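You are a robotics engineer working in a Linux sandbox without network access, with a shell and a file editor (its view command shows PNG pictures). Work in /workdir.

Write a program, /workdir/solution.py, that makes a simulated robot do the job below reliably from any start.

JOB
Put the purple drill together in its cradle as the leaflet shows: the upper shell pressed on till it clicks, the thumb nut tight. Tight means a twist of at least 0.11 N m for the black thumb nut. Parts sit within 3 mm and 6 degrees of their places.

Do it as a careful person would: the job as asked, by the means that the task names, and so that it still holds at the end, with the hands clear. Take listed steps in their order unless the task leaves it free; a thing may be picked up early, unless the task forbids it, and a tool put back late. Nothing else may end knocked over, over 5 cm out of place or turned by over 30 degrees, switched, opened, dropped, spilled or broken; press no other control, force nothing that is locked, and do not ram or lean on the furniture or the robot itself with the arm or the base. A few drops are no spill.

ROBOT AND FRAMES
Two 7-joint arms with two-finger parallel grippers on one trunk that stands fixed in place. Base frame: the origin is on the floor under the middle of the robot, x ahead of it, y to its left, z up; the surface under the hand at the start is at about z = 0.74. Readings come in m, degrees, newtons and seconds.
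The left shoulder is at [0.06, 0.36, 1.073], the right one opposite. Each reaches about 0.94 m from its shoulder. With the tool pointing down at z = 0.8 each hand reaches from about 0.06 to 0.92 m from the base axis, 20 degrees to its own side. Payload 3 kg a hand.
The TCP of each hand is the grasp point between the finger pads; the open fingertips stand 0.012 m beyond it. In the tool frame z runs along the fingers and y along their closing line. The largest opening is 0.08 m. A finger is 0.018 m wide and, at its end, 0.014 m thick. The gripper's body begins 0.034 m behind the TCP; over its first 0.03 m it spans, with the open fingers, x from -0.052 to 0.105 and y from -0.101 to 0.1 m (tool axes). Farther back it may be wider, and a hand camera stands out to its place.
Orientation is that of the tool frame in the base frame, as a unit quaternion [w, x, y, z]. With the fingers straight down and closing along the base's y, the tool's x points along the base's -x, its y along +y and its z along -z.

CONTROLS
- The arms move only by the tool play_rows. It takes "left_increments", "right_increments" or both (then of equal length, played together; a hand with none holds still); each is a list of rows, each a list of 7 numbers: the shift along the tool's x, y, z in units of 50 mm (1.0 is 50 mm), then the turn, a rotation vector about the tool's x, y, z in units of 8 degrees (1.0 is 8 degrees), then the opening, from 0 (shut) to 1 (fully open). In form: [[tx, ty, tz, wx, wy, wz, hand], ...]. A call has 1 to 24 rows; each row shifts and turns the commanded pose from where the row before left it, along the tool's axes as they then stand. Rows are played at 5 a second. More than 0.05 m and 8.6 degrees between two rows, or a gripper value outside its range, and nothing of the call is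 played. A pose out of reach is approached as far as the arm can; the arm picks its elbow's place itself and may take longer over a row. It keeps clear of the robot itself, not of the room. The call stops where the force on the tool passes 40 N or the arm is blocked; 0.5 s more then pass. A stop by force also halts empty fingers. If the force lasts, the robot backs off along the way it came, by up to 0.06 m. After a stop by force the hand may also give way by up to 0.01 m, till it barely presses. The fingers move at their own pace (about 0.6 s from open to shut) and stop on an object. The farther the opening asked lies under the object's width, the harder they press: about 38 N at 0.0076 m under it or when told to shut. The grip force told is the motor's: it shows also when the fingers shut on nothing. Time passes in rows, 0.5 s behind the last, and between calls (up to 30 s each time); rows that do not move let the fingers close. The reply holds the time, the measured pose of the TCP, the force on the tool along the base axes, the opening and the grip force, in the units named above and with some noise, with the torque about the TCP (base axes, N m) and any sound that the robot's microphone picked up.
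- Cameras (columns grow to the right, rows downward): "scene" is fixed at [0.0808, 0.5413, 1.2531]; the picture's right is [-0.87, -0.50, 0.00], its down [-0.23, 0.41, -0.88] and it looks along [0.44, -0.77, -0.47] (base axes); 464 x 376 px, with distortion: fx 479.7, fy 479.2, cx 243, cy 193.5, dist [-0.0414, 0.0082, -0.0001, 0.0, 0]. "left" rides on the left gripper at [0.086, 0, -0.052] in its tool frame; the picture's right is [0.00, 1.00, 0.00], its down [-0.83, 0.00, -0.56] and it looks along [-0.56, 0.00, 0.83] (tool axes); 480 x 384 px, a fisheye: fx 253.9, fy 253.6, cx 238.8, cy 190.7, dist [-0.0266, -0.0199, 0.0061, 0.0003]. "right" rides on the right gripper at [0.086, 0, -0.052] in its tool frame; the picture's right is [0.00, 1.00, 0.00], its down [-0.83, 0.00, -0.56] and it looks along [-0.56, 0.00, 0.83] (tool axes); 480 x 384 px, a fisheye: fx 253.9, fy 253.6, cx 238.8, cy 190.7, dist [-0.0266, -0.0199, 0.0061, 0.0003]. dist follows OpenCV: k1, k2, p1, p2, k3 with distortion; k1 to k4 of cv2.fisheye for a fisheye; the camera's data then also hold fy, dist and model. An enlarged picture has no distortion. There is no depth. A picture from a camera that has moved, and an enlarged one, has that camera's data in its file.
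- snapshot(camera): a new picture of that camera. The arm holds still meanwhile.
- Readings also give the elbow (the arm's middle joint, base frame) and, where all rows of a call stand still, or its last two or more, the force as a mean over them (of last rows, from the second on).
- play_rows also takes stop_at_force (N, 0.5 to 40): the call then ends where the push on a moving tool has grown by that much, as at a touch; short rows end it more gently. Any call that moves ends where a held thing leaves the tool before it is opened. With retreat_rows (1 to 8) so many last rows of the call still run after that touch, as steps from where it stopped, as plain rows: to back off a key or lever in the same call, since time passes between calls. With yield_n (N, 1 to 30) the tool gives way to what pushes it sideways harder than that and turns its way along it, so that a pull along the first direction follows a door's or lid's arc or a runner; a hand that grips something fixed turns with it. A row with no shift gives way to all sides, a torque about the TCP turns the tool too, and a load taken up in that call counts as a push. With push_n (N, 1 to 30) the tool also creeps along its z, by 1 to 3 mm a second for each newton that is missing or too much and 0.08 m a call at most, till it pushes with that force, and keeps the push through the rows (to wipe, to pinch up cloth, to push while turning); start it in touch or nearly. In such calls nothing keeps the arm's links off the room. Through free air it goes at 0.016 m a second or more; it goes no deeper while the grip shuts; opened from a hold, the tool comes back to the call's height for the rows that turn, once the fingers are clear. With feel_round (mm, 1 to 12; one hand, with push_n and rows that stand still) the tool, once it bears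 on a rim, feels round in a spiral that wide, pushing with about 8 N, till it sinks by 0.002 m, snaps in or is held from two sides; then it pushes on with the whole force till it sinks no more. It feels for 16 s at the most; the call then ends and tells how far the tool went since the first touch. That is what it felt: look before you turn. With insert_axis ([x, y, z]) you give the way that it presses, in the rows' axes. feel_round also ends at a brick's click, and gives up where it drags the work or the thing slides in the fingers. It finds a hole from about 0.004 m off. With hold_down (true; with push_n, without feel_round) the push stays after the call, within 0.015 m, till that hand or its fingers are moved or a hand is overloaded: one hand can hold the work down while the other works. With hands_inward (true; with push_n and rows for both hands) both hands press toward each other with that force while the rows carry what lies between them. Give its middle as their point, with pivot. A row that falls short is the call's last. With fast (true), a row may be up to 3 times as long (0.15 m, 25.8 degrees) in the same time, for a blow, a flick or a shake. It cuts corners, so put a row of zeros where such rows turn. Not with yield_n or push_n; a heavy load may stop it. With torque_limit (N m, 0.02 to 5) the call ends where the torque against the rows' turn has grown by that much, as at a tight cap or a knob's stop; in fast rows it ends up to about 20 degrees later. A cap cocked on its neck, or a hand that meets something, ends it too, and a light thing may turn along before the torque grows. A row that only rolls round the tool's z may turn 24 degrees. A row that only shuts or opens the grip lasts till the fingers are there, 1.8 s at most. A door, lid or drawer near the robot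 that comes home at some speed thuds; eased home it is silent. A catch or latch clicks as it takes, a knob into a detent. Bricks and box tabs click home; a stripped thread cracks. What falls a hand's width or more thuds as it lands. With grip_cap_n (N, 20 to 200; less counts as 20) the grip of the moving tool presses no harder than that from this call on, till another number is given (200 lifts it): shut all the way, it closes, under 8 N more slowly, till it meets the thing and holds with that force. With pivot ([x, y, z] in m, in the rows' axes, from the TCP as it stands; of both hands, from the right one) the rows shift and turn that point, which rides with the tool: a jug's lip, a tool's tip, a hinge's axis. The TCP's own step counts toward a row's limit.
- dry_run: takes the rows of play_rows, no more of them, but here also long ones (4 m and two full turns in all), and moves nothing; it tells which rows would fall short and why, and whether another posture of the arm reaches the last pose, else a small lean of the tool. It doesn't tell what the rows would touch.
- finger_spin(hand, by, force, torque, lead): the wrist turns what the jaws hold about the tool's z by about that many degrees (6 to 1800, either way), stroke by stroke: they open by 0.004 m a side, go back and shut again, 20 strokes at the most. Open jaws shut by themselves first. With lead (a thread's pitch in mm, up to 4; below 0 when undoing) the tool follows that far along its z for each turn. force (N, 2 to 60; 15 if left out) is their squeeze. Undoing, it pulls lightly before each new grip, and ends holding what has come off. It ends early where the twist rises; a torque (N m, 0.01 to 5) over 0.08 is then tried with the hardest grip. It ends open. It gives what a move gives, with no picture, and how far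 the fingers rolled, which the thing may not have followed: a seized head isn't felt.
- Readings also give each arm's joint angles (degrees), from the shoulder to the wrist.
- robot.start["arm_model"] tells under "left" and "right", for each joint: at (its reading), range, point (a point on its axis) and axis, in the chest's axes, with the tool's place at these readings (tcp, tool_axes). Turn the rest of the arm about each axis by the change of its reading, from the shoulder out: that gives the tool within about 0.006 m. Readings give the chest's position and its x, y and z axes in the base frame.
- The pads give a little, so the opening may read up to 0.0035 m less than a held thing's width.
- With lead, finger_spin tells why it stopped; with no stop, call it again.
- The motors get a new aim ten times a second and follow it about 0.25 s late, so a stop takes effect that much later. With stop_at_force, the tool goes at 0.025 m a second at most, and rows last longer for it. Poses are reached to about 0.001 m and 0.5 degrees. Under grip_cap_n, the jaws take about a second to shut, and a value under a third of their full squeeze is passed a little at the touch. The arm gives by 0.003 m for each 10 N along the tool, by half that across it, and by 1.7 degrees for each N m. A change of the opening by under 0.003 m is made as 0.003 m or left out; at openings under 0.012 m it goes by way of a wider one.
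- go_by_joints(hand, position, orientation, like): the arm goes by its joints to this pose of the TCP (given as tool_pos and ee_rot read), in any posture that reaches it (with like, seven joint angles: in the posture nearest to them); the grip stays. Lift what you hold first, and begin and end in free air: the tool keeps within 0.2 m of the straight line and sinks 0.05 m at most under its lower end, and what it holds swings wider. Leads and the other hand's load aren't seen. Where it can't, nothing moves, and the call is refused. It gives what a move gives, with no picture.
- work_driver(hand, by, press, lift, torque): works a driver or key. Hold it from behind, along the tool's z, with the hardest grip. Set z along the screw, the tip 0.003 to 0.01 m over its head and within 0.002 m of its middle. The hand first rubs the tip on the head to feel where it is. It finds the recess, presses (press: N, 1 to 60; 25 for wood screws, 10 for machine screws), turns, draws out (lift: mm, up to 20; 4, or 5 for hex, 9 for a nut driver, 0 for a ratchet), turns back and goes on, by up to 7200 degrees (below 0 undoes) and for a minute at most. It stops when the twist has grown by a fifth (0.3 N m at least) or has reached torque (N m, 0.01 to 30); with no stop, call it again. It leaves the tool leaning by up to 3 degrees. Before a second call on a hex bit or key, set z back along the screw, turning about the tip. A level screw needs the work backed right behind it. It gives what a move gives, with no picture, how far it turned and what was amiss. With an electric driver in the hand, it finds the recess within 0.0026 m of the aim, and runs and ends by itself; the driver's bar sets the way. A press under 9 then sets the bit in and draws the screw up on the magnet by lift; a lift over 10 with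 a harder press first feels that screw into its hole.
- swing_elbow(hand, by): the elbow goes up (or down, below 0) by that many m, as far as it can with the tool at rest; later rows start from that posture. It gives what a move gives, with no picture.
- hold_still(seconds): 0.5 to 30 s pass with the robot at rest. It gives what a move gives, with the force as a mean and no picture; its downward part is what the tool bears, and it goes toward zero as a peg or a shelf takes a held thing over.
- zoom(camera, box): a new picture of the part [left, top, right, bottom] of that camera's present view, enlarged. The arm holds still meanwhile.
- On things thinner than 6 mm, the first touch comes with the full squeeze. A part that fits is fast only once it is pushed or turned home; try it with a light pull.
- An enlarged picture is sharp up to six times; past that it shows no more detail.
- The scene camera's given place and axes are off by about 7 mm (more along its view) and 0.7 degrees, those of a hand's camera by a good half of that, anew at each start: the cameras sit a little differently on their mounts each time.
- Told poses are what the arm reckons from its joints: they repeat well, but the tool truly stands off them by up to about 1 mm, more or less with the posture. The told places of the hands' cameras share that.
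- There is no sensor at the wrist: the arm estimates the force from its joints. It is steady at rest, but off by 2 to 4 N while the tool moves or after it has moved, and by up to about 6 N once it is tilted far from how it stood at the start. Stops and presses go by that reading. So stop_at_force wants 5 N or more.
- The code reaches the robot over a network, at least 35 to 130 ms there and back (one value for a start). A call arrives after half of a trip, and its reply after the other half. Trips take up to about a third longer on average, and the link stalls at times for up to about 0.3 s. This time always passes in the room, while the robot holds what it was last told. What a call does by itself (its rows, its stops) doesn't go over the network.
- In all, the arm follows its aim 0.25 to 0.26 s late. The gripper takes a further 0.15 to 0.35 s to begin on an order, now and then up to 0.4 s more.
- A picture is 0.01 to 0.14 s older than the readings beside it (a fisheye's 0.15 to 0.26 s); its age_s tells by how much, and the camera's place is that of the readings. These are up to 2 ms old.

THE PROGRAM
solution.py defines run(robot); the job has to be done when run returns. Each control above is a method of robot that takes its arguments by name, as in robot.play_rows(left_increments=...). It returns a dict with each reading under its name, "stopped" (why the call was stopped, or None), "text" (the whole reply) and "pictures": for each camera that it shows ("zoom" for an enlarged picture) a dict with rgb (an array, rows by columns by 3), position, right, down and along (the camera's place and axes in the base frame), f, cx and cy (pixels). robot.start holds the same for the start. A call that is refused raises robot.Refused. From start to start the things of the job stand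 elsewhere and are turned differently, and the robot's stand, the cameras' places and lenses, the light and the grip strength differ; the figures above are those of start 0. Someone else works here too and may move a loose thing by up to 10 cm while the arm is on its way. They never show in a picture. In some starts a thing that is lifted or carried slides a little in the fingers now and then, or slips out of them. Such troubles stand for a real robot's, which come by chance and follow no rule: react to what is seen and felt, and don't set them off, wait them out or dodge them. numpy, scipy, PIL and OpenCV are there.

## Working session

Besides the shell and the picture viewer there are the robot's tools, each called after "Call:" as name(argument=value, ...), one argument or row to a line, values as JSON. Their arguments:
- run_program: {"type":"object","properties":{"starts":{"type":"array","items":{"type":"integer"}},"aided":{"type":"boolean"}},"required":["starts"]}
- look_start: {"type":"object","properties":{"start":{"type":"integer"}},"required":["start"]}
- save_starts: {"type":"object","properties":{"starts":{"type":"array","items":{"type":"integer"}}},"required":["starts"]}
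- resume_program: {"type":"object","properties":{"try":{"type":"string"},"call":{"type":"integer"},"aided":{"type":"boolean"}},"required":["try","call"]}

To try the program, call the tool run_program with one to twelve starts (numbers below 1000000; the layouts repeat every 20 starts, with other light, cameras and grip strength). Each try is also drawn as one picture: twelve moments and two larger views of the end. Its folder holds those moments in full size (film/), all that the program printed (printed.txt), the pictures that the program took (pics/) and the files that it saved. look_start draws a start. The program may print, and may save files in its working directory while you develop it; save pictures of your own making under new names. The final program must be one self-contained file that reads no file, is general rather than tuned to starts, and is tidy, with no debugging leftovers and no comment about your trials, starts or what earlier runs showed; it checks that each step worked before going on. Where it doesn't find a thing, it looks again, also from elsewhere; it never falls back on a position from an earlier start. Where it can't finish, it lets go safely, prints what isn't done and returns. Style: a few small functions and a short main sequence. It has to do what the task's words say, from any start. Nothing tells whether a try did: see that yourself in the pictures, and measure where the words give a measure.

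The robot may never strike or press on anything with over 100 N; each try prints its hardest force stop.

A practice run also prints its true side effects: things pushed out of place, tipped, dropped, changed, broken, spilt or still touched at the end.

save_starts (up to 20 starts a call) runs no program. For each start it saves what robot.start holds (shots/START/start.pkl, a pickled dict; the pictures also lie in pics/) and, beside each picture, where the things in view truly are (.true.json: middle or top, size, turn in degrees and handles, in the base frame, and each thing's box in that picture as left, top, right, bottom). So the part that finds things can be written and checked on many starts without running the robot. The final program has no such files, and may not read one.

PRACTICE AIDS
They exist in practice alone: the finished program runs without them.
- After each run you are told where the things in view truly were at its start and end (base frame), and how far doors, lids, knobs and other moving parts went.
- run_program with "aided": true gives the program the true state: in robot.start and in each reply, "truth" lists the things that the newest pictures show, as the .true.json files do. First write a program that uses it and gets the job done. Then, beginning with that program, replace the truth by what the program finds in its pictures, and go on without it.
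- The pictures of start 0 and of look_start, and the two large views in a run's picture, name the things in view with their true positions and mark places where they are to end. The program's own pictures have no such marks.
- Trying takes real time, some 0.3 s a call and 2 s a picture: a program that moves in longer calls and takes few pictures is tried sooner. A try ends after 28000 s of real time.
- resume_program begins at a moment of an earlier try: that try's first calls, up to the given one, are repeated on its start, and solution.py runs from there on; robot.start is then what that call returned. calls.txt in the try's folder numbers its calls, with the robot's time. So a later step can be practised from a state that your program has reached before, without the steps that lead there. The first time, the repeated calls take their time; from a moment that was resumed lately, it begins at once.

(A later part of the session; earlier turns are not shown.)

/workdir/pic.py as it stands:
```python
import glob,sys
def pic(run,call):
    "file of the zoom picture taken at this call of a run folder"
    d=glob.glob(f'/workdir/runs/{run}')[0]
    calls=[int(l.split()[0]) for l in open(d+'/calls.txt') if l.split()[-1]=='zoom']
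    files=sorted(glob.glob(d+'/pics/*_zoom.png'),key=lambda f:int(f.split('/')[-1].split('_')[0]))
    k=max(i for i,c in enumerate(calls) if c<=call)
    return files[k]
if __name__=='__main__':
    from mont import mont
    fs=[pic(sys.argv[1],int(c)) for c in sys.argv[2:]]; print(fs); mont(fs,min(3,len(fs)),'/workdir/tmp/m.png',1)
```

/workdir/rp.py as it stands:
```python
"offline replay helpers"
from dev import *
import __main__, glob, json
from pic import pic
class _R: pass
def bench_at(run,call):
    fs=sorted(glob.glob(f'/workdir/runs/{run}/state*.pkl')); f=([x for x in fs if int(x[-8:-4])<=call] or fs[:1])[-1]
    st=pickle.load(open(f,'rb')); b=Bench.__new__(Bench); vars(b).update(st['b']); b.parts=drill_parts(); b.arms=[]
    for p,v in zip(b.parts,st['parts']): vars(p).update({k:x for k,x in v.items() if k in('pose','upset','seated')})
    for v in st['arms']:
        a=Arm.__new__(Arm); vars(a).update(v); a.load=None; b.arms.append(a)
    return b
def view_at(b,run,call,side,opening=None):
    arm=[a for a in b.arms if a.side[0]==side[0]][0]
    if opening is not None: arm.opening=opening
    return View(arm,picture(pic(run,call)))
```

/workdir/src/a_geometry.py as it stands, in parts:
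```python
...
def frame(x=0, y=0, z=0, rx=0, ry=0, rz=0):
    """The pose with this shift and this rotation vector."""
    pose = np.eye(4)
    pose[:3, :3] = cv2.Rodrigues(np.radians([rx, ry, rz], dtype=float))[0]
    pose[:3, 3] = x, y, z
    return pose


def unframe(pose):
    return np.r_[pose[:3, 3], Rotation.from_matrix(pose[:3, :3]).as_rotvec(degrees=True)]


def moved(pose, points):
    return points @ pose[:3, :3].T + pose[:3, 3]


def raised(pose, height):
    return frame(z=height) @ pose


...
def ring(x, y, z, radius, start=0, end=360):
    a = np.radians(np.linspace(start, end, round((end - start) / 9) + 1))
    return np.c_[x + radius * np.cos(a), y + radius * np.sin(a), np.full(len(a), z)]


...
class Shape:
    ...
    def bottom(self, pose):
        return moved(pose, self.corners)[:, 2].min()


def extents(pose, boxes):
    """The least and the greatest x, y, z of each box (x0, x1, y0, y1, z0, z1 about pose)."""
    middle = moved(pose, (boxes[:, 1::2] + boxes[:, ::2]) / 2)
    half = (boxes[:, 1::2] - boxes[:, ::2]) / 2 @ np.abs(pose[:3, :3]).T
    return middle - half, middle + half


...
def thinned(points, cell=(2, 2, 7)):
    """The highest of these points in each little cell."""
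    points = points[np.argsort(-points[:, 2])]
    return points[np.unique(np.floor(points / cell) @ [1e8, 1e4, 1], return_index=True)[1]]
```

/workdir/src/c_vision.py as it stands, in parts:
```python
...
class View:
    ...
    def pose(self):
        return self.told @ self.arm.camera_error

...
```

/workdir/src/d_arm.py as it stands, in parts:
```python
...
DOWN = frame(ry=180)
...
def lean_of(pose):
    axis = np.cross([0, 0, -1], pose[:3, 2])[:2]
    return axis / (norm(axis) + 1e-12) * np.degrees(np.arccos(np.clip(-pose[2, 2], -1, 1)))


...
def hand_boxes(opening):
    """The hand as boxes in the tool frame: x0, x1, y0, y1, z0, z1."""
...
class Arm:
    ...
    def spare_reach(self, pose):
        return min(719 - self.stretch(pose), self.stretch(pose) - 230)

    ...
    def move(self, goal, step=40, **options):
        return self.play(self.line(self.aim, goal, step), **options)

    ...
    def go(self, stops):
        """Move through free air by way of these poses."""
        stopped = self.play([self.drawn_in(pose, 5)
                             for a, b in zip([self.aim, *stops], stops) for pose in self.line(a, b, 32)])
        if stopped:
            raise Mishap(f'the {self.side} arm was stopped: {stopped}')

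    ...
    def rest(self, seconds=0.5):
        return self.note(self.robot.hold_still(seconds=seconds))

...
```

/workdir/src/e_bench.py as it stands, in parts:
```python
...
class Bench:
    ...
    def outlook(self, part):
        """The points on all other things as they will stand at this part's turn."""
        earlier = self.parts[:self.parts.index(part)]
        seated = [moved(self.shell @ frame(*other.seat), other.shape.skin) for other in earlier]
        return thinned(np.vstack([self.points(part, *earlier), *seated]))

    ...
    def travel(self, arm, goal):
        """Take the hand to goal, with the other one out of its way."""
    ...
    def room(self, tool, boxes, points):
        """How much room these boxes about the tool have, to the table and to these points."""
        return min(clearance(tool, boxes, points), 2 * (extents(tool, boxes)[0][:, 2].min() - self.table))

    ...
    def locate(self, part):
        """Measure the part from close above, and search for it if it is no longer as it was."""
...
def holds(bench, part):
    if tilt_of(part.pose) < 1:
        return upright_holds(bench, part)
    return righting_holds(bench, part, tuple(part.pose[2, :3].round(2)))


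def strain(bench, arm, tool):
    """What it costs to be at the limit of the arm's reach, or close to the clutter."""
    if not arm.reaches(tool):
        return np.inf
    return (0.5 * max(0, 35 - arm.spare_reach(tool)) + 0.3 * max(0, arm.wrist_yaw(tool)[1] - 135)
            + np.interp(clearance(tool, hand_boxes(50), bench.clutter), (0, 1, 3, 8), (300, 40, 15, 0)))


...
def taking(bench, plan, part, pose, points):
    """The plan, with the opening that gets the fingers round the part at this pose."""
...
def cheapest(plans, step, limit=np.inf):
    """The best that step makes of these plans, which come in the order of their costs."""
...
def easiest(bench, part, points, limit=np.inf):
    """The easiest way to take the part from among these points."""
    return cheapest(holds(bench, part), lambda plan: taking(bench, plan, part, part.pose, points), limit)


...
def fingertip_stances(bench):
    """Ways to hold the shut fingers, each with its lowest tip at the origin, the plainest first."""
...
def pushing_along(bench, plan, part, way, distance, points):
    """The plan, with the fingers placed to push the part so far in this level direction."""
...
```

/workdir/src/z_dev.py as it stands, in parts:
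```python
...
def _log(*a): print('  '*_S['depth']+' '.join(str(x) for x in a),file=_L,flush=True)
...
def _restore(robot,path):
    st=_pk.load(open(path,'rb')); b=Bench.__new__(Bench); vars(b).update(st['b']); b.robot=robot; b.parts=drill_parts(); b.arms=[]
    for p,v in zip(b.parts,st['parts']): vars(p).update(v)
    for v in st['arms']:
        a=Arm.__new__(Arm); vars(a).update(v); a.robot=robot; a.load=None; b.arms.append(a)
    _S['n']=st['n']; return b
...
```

```bash
cd /workdir; ./sm 029 | cut -c1-1500; ./lg2 029_start39 119 370 | tail -n +10 | head -60
```

```text
== 029_start20 #135 the gearbox is not where it was | FOUND gearbox tilt 0 upset False err [-0.2 -0.2  0.1] yaw -0.2 tilt 0 | END 729 1429s
== 029_start22 END 630 1239s
== 029_start23 #212 plan left cost 74 pitch 6 roll -18 w 36 open 44 lift 17 seat  | #390 inspect42 speed board [-0.2  1.7  3.7 -3.  -1.3 -0.2] 0.71 NOTSIT err [ 2.1 -0.3  1.6] yaw 178.7 tilt 0 | #395 touch | #544 touch | #547 hold64 SLID [-0.3  0.  -0.2  0.3  2.1 -0.4] upper shell shift 2.88 | END 690 1407s
== 029_start24 #141 the right arm was stopped: the held thing left the tool | FOUND gearbox tilt 90 upset True err [-1.  -0.6 -0.3] yaw 0.5 tilt 90 | FOUND gearbox tilt 0 upset False err [-1.1 -0.1 -0.3] yaw 0.0 tilt 180 | #231 the gearbox slipped out of the fingers | #240 the gearbox slipped out of the fingers | not here gearbox [ 579.6 -379.5  761.7    0.     0.     0. ] tilt 0 upset True err [-214.4 -304.5  -16.3] yaw 85.0 tilt  | not here gearbox [ 579.6 -379.5  761.7    0.     0.     0. ] tilt 0 upset True err [-214.4 -304.5  -16.3] yaw 85.0 tilt  | not here gearbox [ 579.6 -379.5  761.7    0.     0.     0. ] tilt 0 upset True err [-214.4 -304.5  -16.3] yaw 85.0 tilt  | #375 the gearbox was not found | not here gearbox [ 579.6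 -379.5  761.7    0.     0.     0. ] tilt 0 upset True err [-214.4 -304.5  -16.3] yaw 85.0 tilt  | not here gearbox [ 579.6 -379.5  761.7    0.     0.     0. ] tilt 0 upset True err [-214.4 -304.5  -16.3] yaw 85.0 tilt  | not here gearbox [ 579.6 -379.5  761.7    0.     0.     0. ] tilt 0 upset True err [-214.4 -304.5  -16.3] yaw 85.0 tilt  | #505 the gearbox was not found | not here gearbox [ 579.6 -379.5  761.7    0.     0.     0. ] tilt 0 upset True err [-214.4 -304.5  -16.3] yaw 85.0 tilt  | not here gearbox [ 579.6 -379.5  761.7    0.     0.     0. ] tilt 0 upset True err [-214.4 -304.5  -16.3] yaw 85.0 tilt  | not here gearbox [ 579.6 -379.5  761.7    0.     0.     0. ] tilt 0 upset True err [-214.4 -304.5  -16.3] yaw 85.0 tilt  | #635 the gea
== 029_start26 #545 touch | END 619 1249s
== 029_start27 #351 the speed board is not where it was | FOUND speed board tilt 0 upset False err [ 0.7 -0.5  3.1] yaw -179.0 tilt 0 | #383 plan left cost 39 pitch 15 roll 10 w 0 open 0 lift 0 push  | FOUND speed board tilt 0 upset False err [ 0.  -0.5  0.5] yaw 0.4 tilt 0 | END 779 1858s
== 029_start30 #406 touch | #411 inspect50 speed board [ 0.  -2.8  1.8 -1.6 -1.5 -0.4] 0.84 NOTSIT err [-2.1 -0.2  1.7] yaw 179.7 tilt 0 | #416 touch | FOUND work light tilt 0 upset False err [ 0.3  0.8 -0.2] yaw -0.4 tilt 0 | #465 hold57 SLID UNKNOWN [-0.7 -0.1  0.3 -0.2  0.4  0.1] work light shift 0.23 | END 729 1460s
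== 029_start32 #125 plan right cost 55 pitch -30 roll 9 w 0 open 0 lift 0 push  | FOUND work light tilt 0 upset False err [-0.6 -1.3 -0.3] yaw 0.6 tilt 0 | #265 plan left cost 73 pitch 18 roll -12 w 36 open 48 lift 14 seat  | #663 hold83 SLID [ 6.2 -0.5 -7.3  0.4 15.8 -0.2] thumb nut shift 3.53 | #670 touch | #757 hold92 SLID [-3.9  0.5  3.7  0.7  0.9 -0.4] thumb nut shift 1.38 | #763 touch | #776 touch | #782 touch | #798 touch | #805 touch | #808 the thumb nut did not go in | FOUND thumb nut tilt 0 upset False err [ 0.5 -1.6 -0.3] yaw -41.3 tilt 0 | END 920 1863s
== 029_start36 #344 hold40 SLID [ 0.5 -0.1  3.1 -0.1 -1.7 -0. ] direction slider shift 2.91 | #346 touch | #356 touch | #364 touch | #386 plan right cost 67 pitch -30 roll 9 w 0 open 0 lift 0 push  | FOUND speed board tilt 90 upset True err [-2.1 -0.4  2.6] yaw -4.3 tilt 0 | #434 hold50 SLID [  5.    0.   -4.   -0.2 -11.3  -0.2] speed board shift 4.05 | FOUND speed board tilt 79 upset True err [-1.6 -2.7 -2.1] yaw 1.6 tilt 45 | #482 hold56 SLID [ 5.8 -0.1  0.2  0.2  5.4  0.2] speed board shift 3.22 | FOUND speed board tilt 0 upset True err [ 0.1 -2.1  3.1] yaw 179.3 tilt 0 | #535 hold63 SLID [-0.7 -0.2  1.9  0.3 -1.3  0.4] speed board shift 1.29 | #617 the right arm was stopped: the held thing left the tool | FOUND contact block tilt 0 upset True err [-0.2 -1.  -0.8] yaw -0.2 tilt 0 | #807 inspect101 thumb nut [ 2.2 -1.3  3.4  0.3 -0.8 -0.1] 0.56 NOTSIT err [-0.2 -1.7 -0.2] yaw -33.3 tilt 0 | END 841 1728s
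== 029_start39 #125 plan right cost 119 pitch -30 roll 17 w 0 open 0 lift 0 push  | #136 touch | FOUND gearbox tilt 0 upset False err [ 0.7 -0.6 -0.2] yaw 0.4 tilt 0 | #163 there is no way to grip the gearbox | FOUND gearbox tilt 0 upset False err [ 0.7 -0.5 -0.2] yaw 0.4 tilt 0 | #191 there is no way to grip the gearbox | FOUND gearbox tilt 0 upset False err [ 0.8 -0.5 -0.2] yaw 0.4 tilt 0 | #219 there is no way to grip the gearbox | FOUND gearbox tilt 0 upset False err [ 0.4 -0.5 -0.2] yaw 0.3 tilt 0 | #247 there is no way to grip the gearbox | FOUND gearbox tilt 0 upset False err [ 0.8 -0.6 -0.2] yaw 0.3 tilt 0 | #275 there is no way to grip the gearbox | FOUND gearbox tilt 0 upset False err [ 0.7 -0.7 -0.2] yaw 0.4 tilt 0 | #303 there is no way to grip the gearbox | FOUND gearbox tilt 0 upset False err [ 0.6 -0.6 -0.2] yaw 0.4 tilt 0 | #331 there is no way to grip the gearbox | FOUND gearbox tilt 0 upset False err [ 0.7 -0.7 -0.2] yaw 0.3 tilt 0 | #359 there is no way to grip the gearbox | END 366 1476s
spot thumb nut [667.3 -131.9 748.6 0 0 112. ] err [0.3 0.1 -0.4] yaw -67.0 tilt 0
CHECKPOINT 119
spot gearbox [866.2 -50.4 761.7 0 0 85.6] err [0.2 -0.4 -0.3] yaw -0.4 tilt 0
plan right cost 119 pitch -30 roll 17 w 0 open 0 lift 0 push goal [877.7 99.1 761.7 0 0 85.6]
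#125 [600s] nudge gearbox
#136 play_rows {'stop_at_force': 11} STOP: the force on the tool changed by as much as was asked; the commanded p F [0.4, -0.9, 0.7] pos [0.8504, -0.066, 0.7908] op 0.0 []
#157 recognise3 [901.7 84.4 761.4 -0.6 -0.3 63.4] [0.56]
FOUND gearbox [901.7 84.4 761.8 0 0 63.4] tilt 0 upset False err [0.7 -0.6 -0.2] yaw 0.4 tilt 0
spot gearbox [901.4 84.3 761.7 0 0 63.4] err [0.4 -0.7 -0.3] yaw 0.4 tilt 0
!! Mishap there is no way to grip the gearbox
#185 recognise4 [901.7 84.5 761.4 -0.6 -0.3 63.4] [0.56]
FOUND gearbox [901.7 84.5 761.8 0 0 63.4] tilt 0 upset False err [0.7 -0.5 -0.2] yaw 0.4 tilt 0
spot gearbox [901.3 84.4 761.6 0 0 63.4] err [0.3 -0.6 -0.4] yaw 0.4 tilt 0
!! Mishap there is no way to grip the gearbox
#213 recognise5 [901.8 84.5 761.2 -0.5 -0.4 63.4] [0.55]
FOUND gearbox [901.8 84.5 761.8 0 0 63.4] tilt 0 upset False err [0.8 -0.5 -0.2] yaw 0.4 tilt 0
spot gearbox [901.5 84.2 761.7 0 0 63.4] err [0.5 -0.8 -0.3] yaw 0.4 tilt 0
!! Mishap there is no way to grip the gearbox
#241 recognise6 [901.4 84.5 761.5 -0.5 -0.3 63.3] [0.55]
FOUND gearbox [901.4 84.5 761.8 0 0 63.3] tilt 0 upset False err [0.4 -0.5 -0.2] yaw 0.3 tilt 0
spot gearbox [901.3 84.4 761.7 0 0 63.4] err [0.3 -0.6 -0.3] yaw 0.4 tilt 0
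!! Mishap there is no way to grip the gearbox
#269 recognise7 [901.8 84.4 761.3 -0.5 -0.3 63.3] [0.55]
FOUND gearbox [901.8 84.4 761.8 0 0 63.3] tilt 0 upset False err [0.8 -0.6 -0.2] yaw 0.3 tilt 0
spot gearbox [901.5 84.4 761.6 0 0 63.4] err [0.5 -0.6 -0.4] yaw 0.4 tilt 0
!! Mishap there is no way to grip the gearbox
#297 recognise8 [901.7 84.3 761.3 -0.5 -0.3 63.4] [0.56]
FOUND gearbox [901.7 84.3 761.8 0 0 63.4] tilt 0 upset False err [0.7 -0.7 -0.2] yaw 0.4 tilt 0
spot gearbox [901.7 84.4 761.7 0 0 63.3] err [0.7 -0.6 -0.3] yaw 0.3 tilt 0
!! Mishap there is no way to grip the gearbox
#325 recognise9 [901.6 84.4 761.4 -0.7 -0.4 63.4] [0.55]
FOUND gearbox [901.6 84.4 761.8 0 0 63.4] tilt 0 upset False err [0.6 -0.6 -0.2] yaw 0.4 tilt 0
spot gearbox [901.5 84.4 761.7 0 0 63.4] err [0.5 -0.6 -0.3] yaw 0.4 tilt 0
!! Mishap there is no way to grip the gearbox
#353 recognise10 [901.7 84.3 761.4 -0.6 -0.3 63.3] [0.55]
FOUND gearbox [901.7 84.3 761.8 0 0 63.3] tilt 0 upset False err [0.7 -0.7 -0.2] yaw 0.3 tilt 0
spot gearbox [901.3 84.4 761.7 0 0 63.4] err [0.3 -0.6 -0.3] yaw 0.4 tilt 0
!! Mishap there is no way to grip the gearbox
#359 [1464s] withdraw
END 366 1476s
```

```bash
cd /workdir && ./lg3 029_start24 119 480 160 | tail -n +10 | head -90
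```

```text
spot thumb nut [683.8 -305.4 748.5 0 0 80. ] err [-1.2 0.6 -0.5] yaw -46.0 tilt 0
#119 [368s] place gearbox
spot gearbox [828.9 -200.4 761.6 0 0 86.8] err [-1.1 -0.4 -0.4] yaw -0.2 tilt 0
plan right cost 11 pitch 0 roll 6 w 43 open 55 lift 0 set down goal [500. -360. 761.7 0 0. 0 ]
#130 sight2 [0.2 0 -0.3 0 0 -0.1] 0.56 err [-1.1 -0.2 -0.7] yaw -0.3 tilt 0
#135 fit3 GEARBOX moved [0 0 0 0.1 0 0 ] merit 0.55
#138 fit4 GEARBOX moved [0. 0.8 0.1 0 0. 0.2] merit 0.53
#138 fit5 GEARBOX moved [0 0 0.1 0.1 -0.1 0 ] merit 0.54
held vs plan [0.1 0.2 0.2 0.1 0.2 0.2] opening 43.2 err [-0.8 -0.2 -45.6] yaw -0.1 tilt 0
#141 play_rows {} STOP: the held thing left the tool; the commanded pose is now the measured o F [-1.7, 0.9, -1.8] pos [0.6713, -0.2754, 0.8267] op 0.0104 []
!! Mishap the right arm was stopped: stopped in row 7 (right hand): the held thing left the tool; the commanded pose is now the measured one
#145 [452s] place gearbox
#163 recognise6 [761. -278.6 761.1 76. 56.8 57. ] [0.64]
FOUND gearbox [761. -278.6 761.7 76.3 56.9 56.9] tilt 90 upset True err [-1. -0.6 -0.3] yaw 0.5 tilt 90
plan right cost 2 pitch 0 roll 68 w 42 open 54 lift 0 set down goal [460. -300. 770.4 125.7 72.6 25. ]
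#168 sight7 [-0.1 0 0.1 0 -0.3 0 ] 0.56 err [-0.9 -0.8 -0.4] yaw 0.2 tilt 90
#173 fit8 GEARBOX moved [0. 0 -0.1 -0.3 0 0 ] merit 0.54
#176 fit9 GEARBOX moved [0.5 -0.1 -0.2 -0.1 0.1 0.1] merit 0.50
#176 fit10 GEARBOX moved [0. -0.1 0 0 0 -0.1] merit 0.51
held vs plan [0.7 -0.2 -0.1 -0.2 0.1 -0.3] opening 43.4 err [-0.1 -0.1 -44.4] yaw 0.3 tilt 90
#182 hold11 same [0. -0.1 0 -0.3 0 -0.1] gearbox shift 0.09 op 43.4 ratio 0.94
#205 recognise12 [467.9 -305.1 761.3 -0.1 -0.1 66. ] [0.61]
FOUND gearbox [467.9 -305.1 761.7 0 0 66. ] tilt 0 upset False err [-1.1 -0.1 -0.3] yaw 0.0 tilt 180
spot gearbox [468.3 -305. 761.6 0 0 65.9] err [-0.7 0 -0.4] yaw -0.1 tilt 180
plan right cost 37 pitch -6 roll -6 w 38 open 50 lift 3 seat goal [789.6 -30.6 778.5 0 0 -90. ]
#217 fit13 LOWER_SHELL moved [0.1 0 0.2 0 0 0 ] merit 0.84
#222 sight14 [-0.1 0.2 0 0. 0 -0.1] 0.63 err [-0.9 0 -0.4] yaw -0.1 tilt 180
#228 fit15 GEARBOX moved [0. 0.1 0.1 0.1 0.1 0 ] merit 0.60
#231 fit16 GEARBOX moved [-0.5 -0.5 0 0 0 0.3] merit 0.58
#231 fit17 GEARBOX moved [0 0 0 0 0 0.] merit 0.58
held vs plan [0.4 -0.1 0.3 0.2 0.3 0.3] opening 38.3 err [-1.7 -0.6 -44.3] yaw 0.1 tilt 179
!! Mishap the gearbox slipped out of the fingers
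#240 play_rows {} STOP: the held thing left the tool; the commanded pose is now the measured o F [-0.7, 0.5, -0.6] pos [0.7925, -0.0588, 0.8672] op 0.0064 []
!! Mishap the gearbox slipped out of the fingers
#250 [665s] place gearbox
#267 recognise18 None []
not here gearbox [579.6 -379.5 761.7 0 0. 0 ] tilt 0 upset True err [-214.4 -304.5 -16.3] yaw 85.0 tilt 133
#321 recognise19 None []
not here gearbox [579.6 -379.5 761.7 0 0. 0 ] tilt 0 upset True err [-214.4 -304.5 -16.3] yaw 85.0 tilt 133
#375 recognise20 None []
not here gearbox [579.6 -379.5 761.7 0 0. 0 ] tilt 0 upset True err [-214.4 -304.5 -16.3] yaw 85.0 tilt 133
!! Mishap the gearbox was not found
#379 [961s] place gearbox
#397 recognise21 None []
not here gearbox [579.6 -379.5 761.7 0 0. 0 ] tilt 0 upset True err [-214.4 -304.5 -16.3] yaw 85.0 tilt 133
#451 recognise22 None []
not here gearbox [579.6 -379.5 761.7 0 0. 0 ] tilt 0 upset True err [-214.4 -304.5 -16.3] yaw 85.0 tilt 133
```

```bash
cd /workdir && cat > t42.py <<'EOF'
from rp import *
import sys
def desc(p,m):
    if not p.arm: return '-'
    T=m.pose@p.grip; l=lean_of(T)
    return f'{p.arm.side[0]}{p.cost:.0f} lean{l.round()} spare {p.arm.spare_reach(T):.0f}'
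def draw(b,name,extra=(),c=(750,0)):
    im=np.full((900,900,3),255,np.uint8)
    def px(P): return np.int32(np.c_[450-(P[:,1]-c[1])*1.6,450-(P[:,0]-c[0])*1.6])
    for P,col in ((b.clutter,(170,170,170)),(b.points(),(120,60,0)),*extra):
        for u in px(P): cv2.circle(im,tuple(map(int,u)),1,col,-1)
    cv2.imwrite(name,im)
def table(bench,part):
    points, later = bench.points(part), bench.outlook(part)
    print('direct',desc(easiest(bench,part,points),part))
    body = thinned(moved(part.pose, part.shape.skin), (4,4,500))[:, :2]
    obstacles = np.vstack([points, bench.clutter])
    obstacles = KDTree(obstacles[obstacles[:, 2] > part.shape.bottom(part.pose) + 3, :2])
    gap = min(4, obstacles.query(body)[0].min() - 1.5); print('gap',gap)
    axis = part.pose[:2, np.abs(part.pose[2, :3]).argmin()]
    heading = np.degrees(np.arctan2(axis[1], axis[0]))
    for way in ring(0, 0, 0, 1, heading, heading + 360)[:-1:2, :2]:
        o=f'{np.degrees(np.arctan2(way[1],way[0])):.0f}: '
        for distance in 25, 45, 70, 100, 150:
            if any(obstacles.query(body + gone * way)[0].min() < gap for gone in range(5, distance + 10, 5)):
                o+='blocked'; break
            goal = frame(*distance * way) @ part.pose
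            after = cheapest(holds(bench, part)[::3], lambda plan: taking(bench, plan, part, goal, later), 70)
            push = cheapest(fingertip_stances(bench), lambda plan: pushing_along(bench, plan, part, way, distance, points)) if after.cost<200 else None
            o+=f'[{distance} after {after.cost:.0f} push {push and desc(push,part)}] '
            if push and not push.arm: break
        if o.split()[1]!='blocked': print(o,flush=True)
if __name__=='__main__':
    b=bench_at(sys.argv[1],int(sys.argv[2])); part=b.parts[int(sys.argv[3])]
    draw(b,'tmp/m.png'); table(b,part)
EOF
OMP_NUM_THREADS=1 python t42.py 029_start39 119 0
```

```text
direct -
gap 1.1683883013661172
-94: [25 after inf push None] [45 after 49 push -] 
-76: [25 after inf push None] [45 after 67 push -] 
-58: [25 after inf push None] [45 after 100 push -] 
-40: [25 after inf push None] [45 after inf push None] blocked
-22: [25 after inf push None] blocked
-4: [25 after inf push None] blocked
14: [25 after inf push None] [45 after inf push None] blocked
32: [25 after inf push None] [45 after inf push None] blocked
50: [25 after inf push None] [45 after inf push None] [70 after inf push None] blocked
68: [25 after inf push None] [45 after inf push None] [70 after inf push None] [100 after inf push None] blocked
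86: [25 after inf push None] [45 after inf push None] [70 after inf push None] [100 after inf push None] [150 after 60 push r87 lean[ 19. -30.] spare 72] 
```

View /workdir/tmp/m.png

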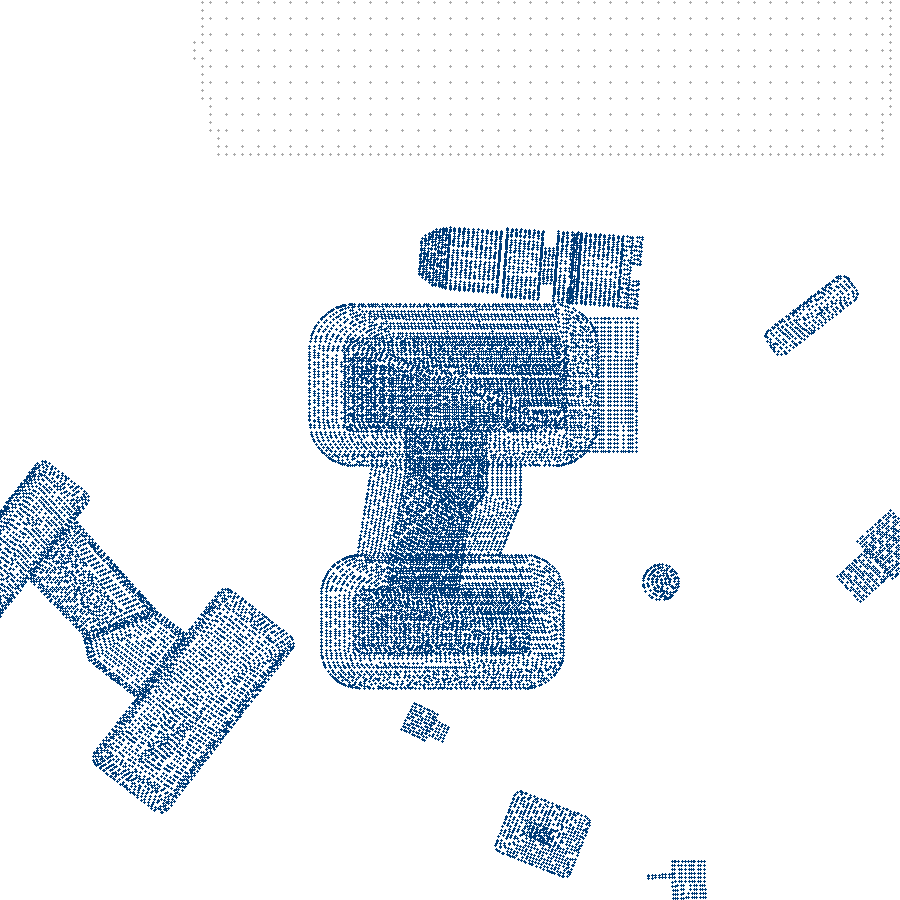

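```bash
cd /workdir && grep -n "CHECKPOINT" runs/029_start39/log.txt; ls runs/029_start39/*.pkl; cat > tmp/drag.py <<'EOF'

def _resume(robot):
    b=_restore(robot,'/workdir/runs/029_start39/state0119.pkl')
    arm=b.arms[0]; G=b.parts[0]
    for a in b.arms: a.rest(); a.aim=a.pose
    for force,yaw in ((6,15),(12,15),(20,15)):
        b.locate(G)
        top=moved(G.pose,np.array([-40,0,22.]))
        best=None
        for y,p in product(range(0,360,15),(12,18,24,30,-12,-18,-24,-30)):
            tool=frame(rz=y)@DOWN@frame(ry=p)@frame(z=-12)
            tool=frame(*top)@raised(tool,-extents(tool,hand_boxes(0)[:6])[0][:,2].min())
            c=strain(b,arm,tool)+abs(p)+(100 if b.room(raised(tool,2),hand_boxes(0)[6:],b.points())<2 else 0)
            if best is None or c<best[0]: best=(c,tool,y,p)
        tool=best[1]; _log('stance',best[0],best[2:]); arm.grip=0
        b.travel(arm,raised(tool,25)); arm.go([raised(tool,6)])
        arm.move(raised(tool,-8),step=1,stop_at_force=force); r=arm.rest(); _log('F',r['right_wrist_force'],unframe(arm.pose)[:3]-tool[:3,3])
        arm.move(raised(arm.aim,-0.03*force),step=1); r=arm.rest(); _log('F',r['right_wrist_force'],unframe(arm.pose)[:3]-tool[:3,3])
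        way=-G.pose[:3,0]
        for k in range(2):
            arm.move(frame(*10*way)@arm.aim,step=3); r=arm.rest(); _log('F',r['right_wrist_force'],unframe(arm.pose)[:3]-tool[:3,3])
        arm.go([raised(arm.aim,40)]); G.upset=True; b.locate(G)
EOF
./mk tmp/drag.py
```

```text
26:CHECKPOINT 119
runs/029_start39/state0119.pkl
```

Call:
resume_program(
  try="029_start39",
  call=119,
  aided=true,
)

```text
start 39: the program ran to its end; ended at 357 s after 113 calls; force stops 0; side effects: none; picture: runs/030_start39/film.png
truly, at the start (base frame, m): drill motor middle [0.429, -0.273, 0.758], turned 106.0 degrees; drill gearbox middle [0.866, -0.05, 0.762], turned 86.0 degrees; trigger switch middle [0.681, -0.266, 0.752], turned 133.0 degrees; speed control board middle [0.743, -0.343, 0.751], turned -129.0 degrees; contact block middle [0.473, -0.142, 0.751], turned -179.0 degrees; work light middle [0.577, 0.015, 0.75], turned -116.0 degrees; direction slider middle [0.509, -0.058, 0.769], turned -112.0 degrees; bit holder middle [0.833, -0.226, 0.746], turned 128.0 degrees; upper drill shell middle [0.635, 0.215, 0.755], turned 142.0 degrees; black thumb nut middle [0.667, -0.132, 0.749], turned 179.0 degrees; battery cell middle [0.638, 0.393, 0.766], turned 90.0 degrees; lower drill shell middle [0.721, -0.003, 0.79], turned -90.0 degrees; slider stand middle [0.509, -0.058, 0.752], turned -112.0 degrees; battery cell middle [0.692, 0.393, 0.766], turned 90.0 degrees; battery cell middle [0.638, 0.447, 0.766], turned 90.0 degrees; cell stand middle [0.665, 0.42, 0.748], turned -90.0 degrees
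truly, at the end (base frame, m): drill motor middle [0.429, -0.273, 0.758], turned 106.0 degrees; drill gearbox middle [0.862, -0.108, 0.762], turned 86.0 degrees; trigger switch middle [0.681, -0.266, 0.752], turned 133.0 degrees; speed control board middle [0.743, -0.343, 0.751], turned -129.0 degrees; contact block middle [0.473, -0.142, 0.751], turned -179.0 degrees; work light middle [0.577, 0.015, 0.75], turned -116.0 degrees; direction slider middle [0.509, -0.058, 0.769], turned -112.0 degrees; bit holder middle [0.833, -0.226, 0.746], turned 128.0 degrees; upper drill shell middle [0.635, 0.215, 0.755], turned 142.0 degrees; black thumb nut middle [0.667, -0.132, 0.749], turned 179.0 degrees; lower drill shell middle [0.721, -0.003, 0.79], turned -90.0 degrees; purple drill leaflet middle [1.031, -0.064, 0.873], turned -90.0 degrees; slider stand middle [0.509, -0.058, 0.752], turned -112.0 degrees; battery cell middle [0.638, 0.447, 0.766], turned 90.0 degrees; battery cell middle [0.638, 0.393, 0.766], turned 90.0 degrees; cell stand middle [0.665, 0.42, 0.748], turned -90.0 degrees
```

```bash
cd /workdir && ./lg2 030_start39 0 999 | head -50
```

```text
spot gearbox [865.9 -50.5 761.7 0 0 85.9] err [-0.1 -0.5 -0.3] yaw -0.1 tilt 0
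stance 26.267416955029205 (195, 24)
#132 play_rows {'stop_at_force': 6} STOP: the force on the tool changed by as much as was asked; the commanded p F [0.6, 0.9, 1.6] pos [0.8584, -0.0914, 0.7983] op 0.0 []
F [1.2, 0.7, 1.4] [0.2 0.2 0 ]
F [1.0, 0.4, 1.3] [0.2 0.2 0 ]
F [2.3, 1.7, 2.6] [-0.2 -9.8 0 ]
F [0.4, 3.5, 3.0] [-0.5 -19.2 0 ]
#158 recognise1 [865.3 -68.8 761.4 -0.2 -0.3 85.6] [0.52]
FOUND gearbox [865.3 -68.8 761.8 0 0 85.6] tilt 0 upset False err [0.3 0.2 -0.2] yaw -0.4 tilt 0
spot gearbox [865.1 -68.7 761.7 0 0 85.9] err [0.1 0.3 -0.3] yaw -0.1 tilt 0
stance 24.0 (15, -24)
#169 play_rows {'stop_at_force': 12} STOP: the force on the tool changed by as much as was asked; the commanded p F [0.6, 0.4, 1.2] pos [0.8575, -0.1096, 0.7981] op 0.0 []
F [1.2, 0.8, 0.8] [0.2 0.2 -0.1]
F [2.1, 0.6, 2.6] [0.4 0.1 -0.1]
F [2.0, 1.4, 2.5] [-0.4 -10.1 -0.2]
F [2.4, 2.3, 3.0] [-1.7 -19.5 -0.2]
#195 recognise2 [863.5 -88.3 761.1 -0.3 -0.4 85.6] [0.53]
FOUND gearbox [863.5 -88.3 761.8 0 0 85.6] tilt 0 upset False err [0.5 -0.3 -0.2] yaw -0.4 tilt 0
spot gearbox [863.3 -88.4 761.7 0 0 85.8] err [0.3 -0.4 -0.3] yaw -0.2 tilt 0
stance 21.015092947368373 (15, -18)
F [-2.4, -0.7, 11.0] [0.8 0.2 -0.4]
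F [-3.6, -1.0, 12.5] [0.8 0.2 -0.4]
F [2.4, 4.8, 11.2] [1.2 -7.7 -0.3]
F [3.6, 4.2, 11.8] [0.6 -17.5 -0.3]
#232 recognise3 [862. -108. 761.6 -0.4 -0.3 85.6] [0.56]
FOUND gearbox [862. -108. 761.8 0 0 85.6] tilt 0 upset False err [0. 0 -0.2] yaw -0.4 tilt 0
END 232 287s
```

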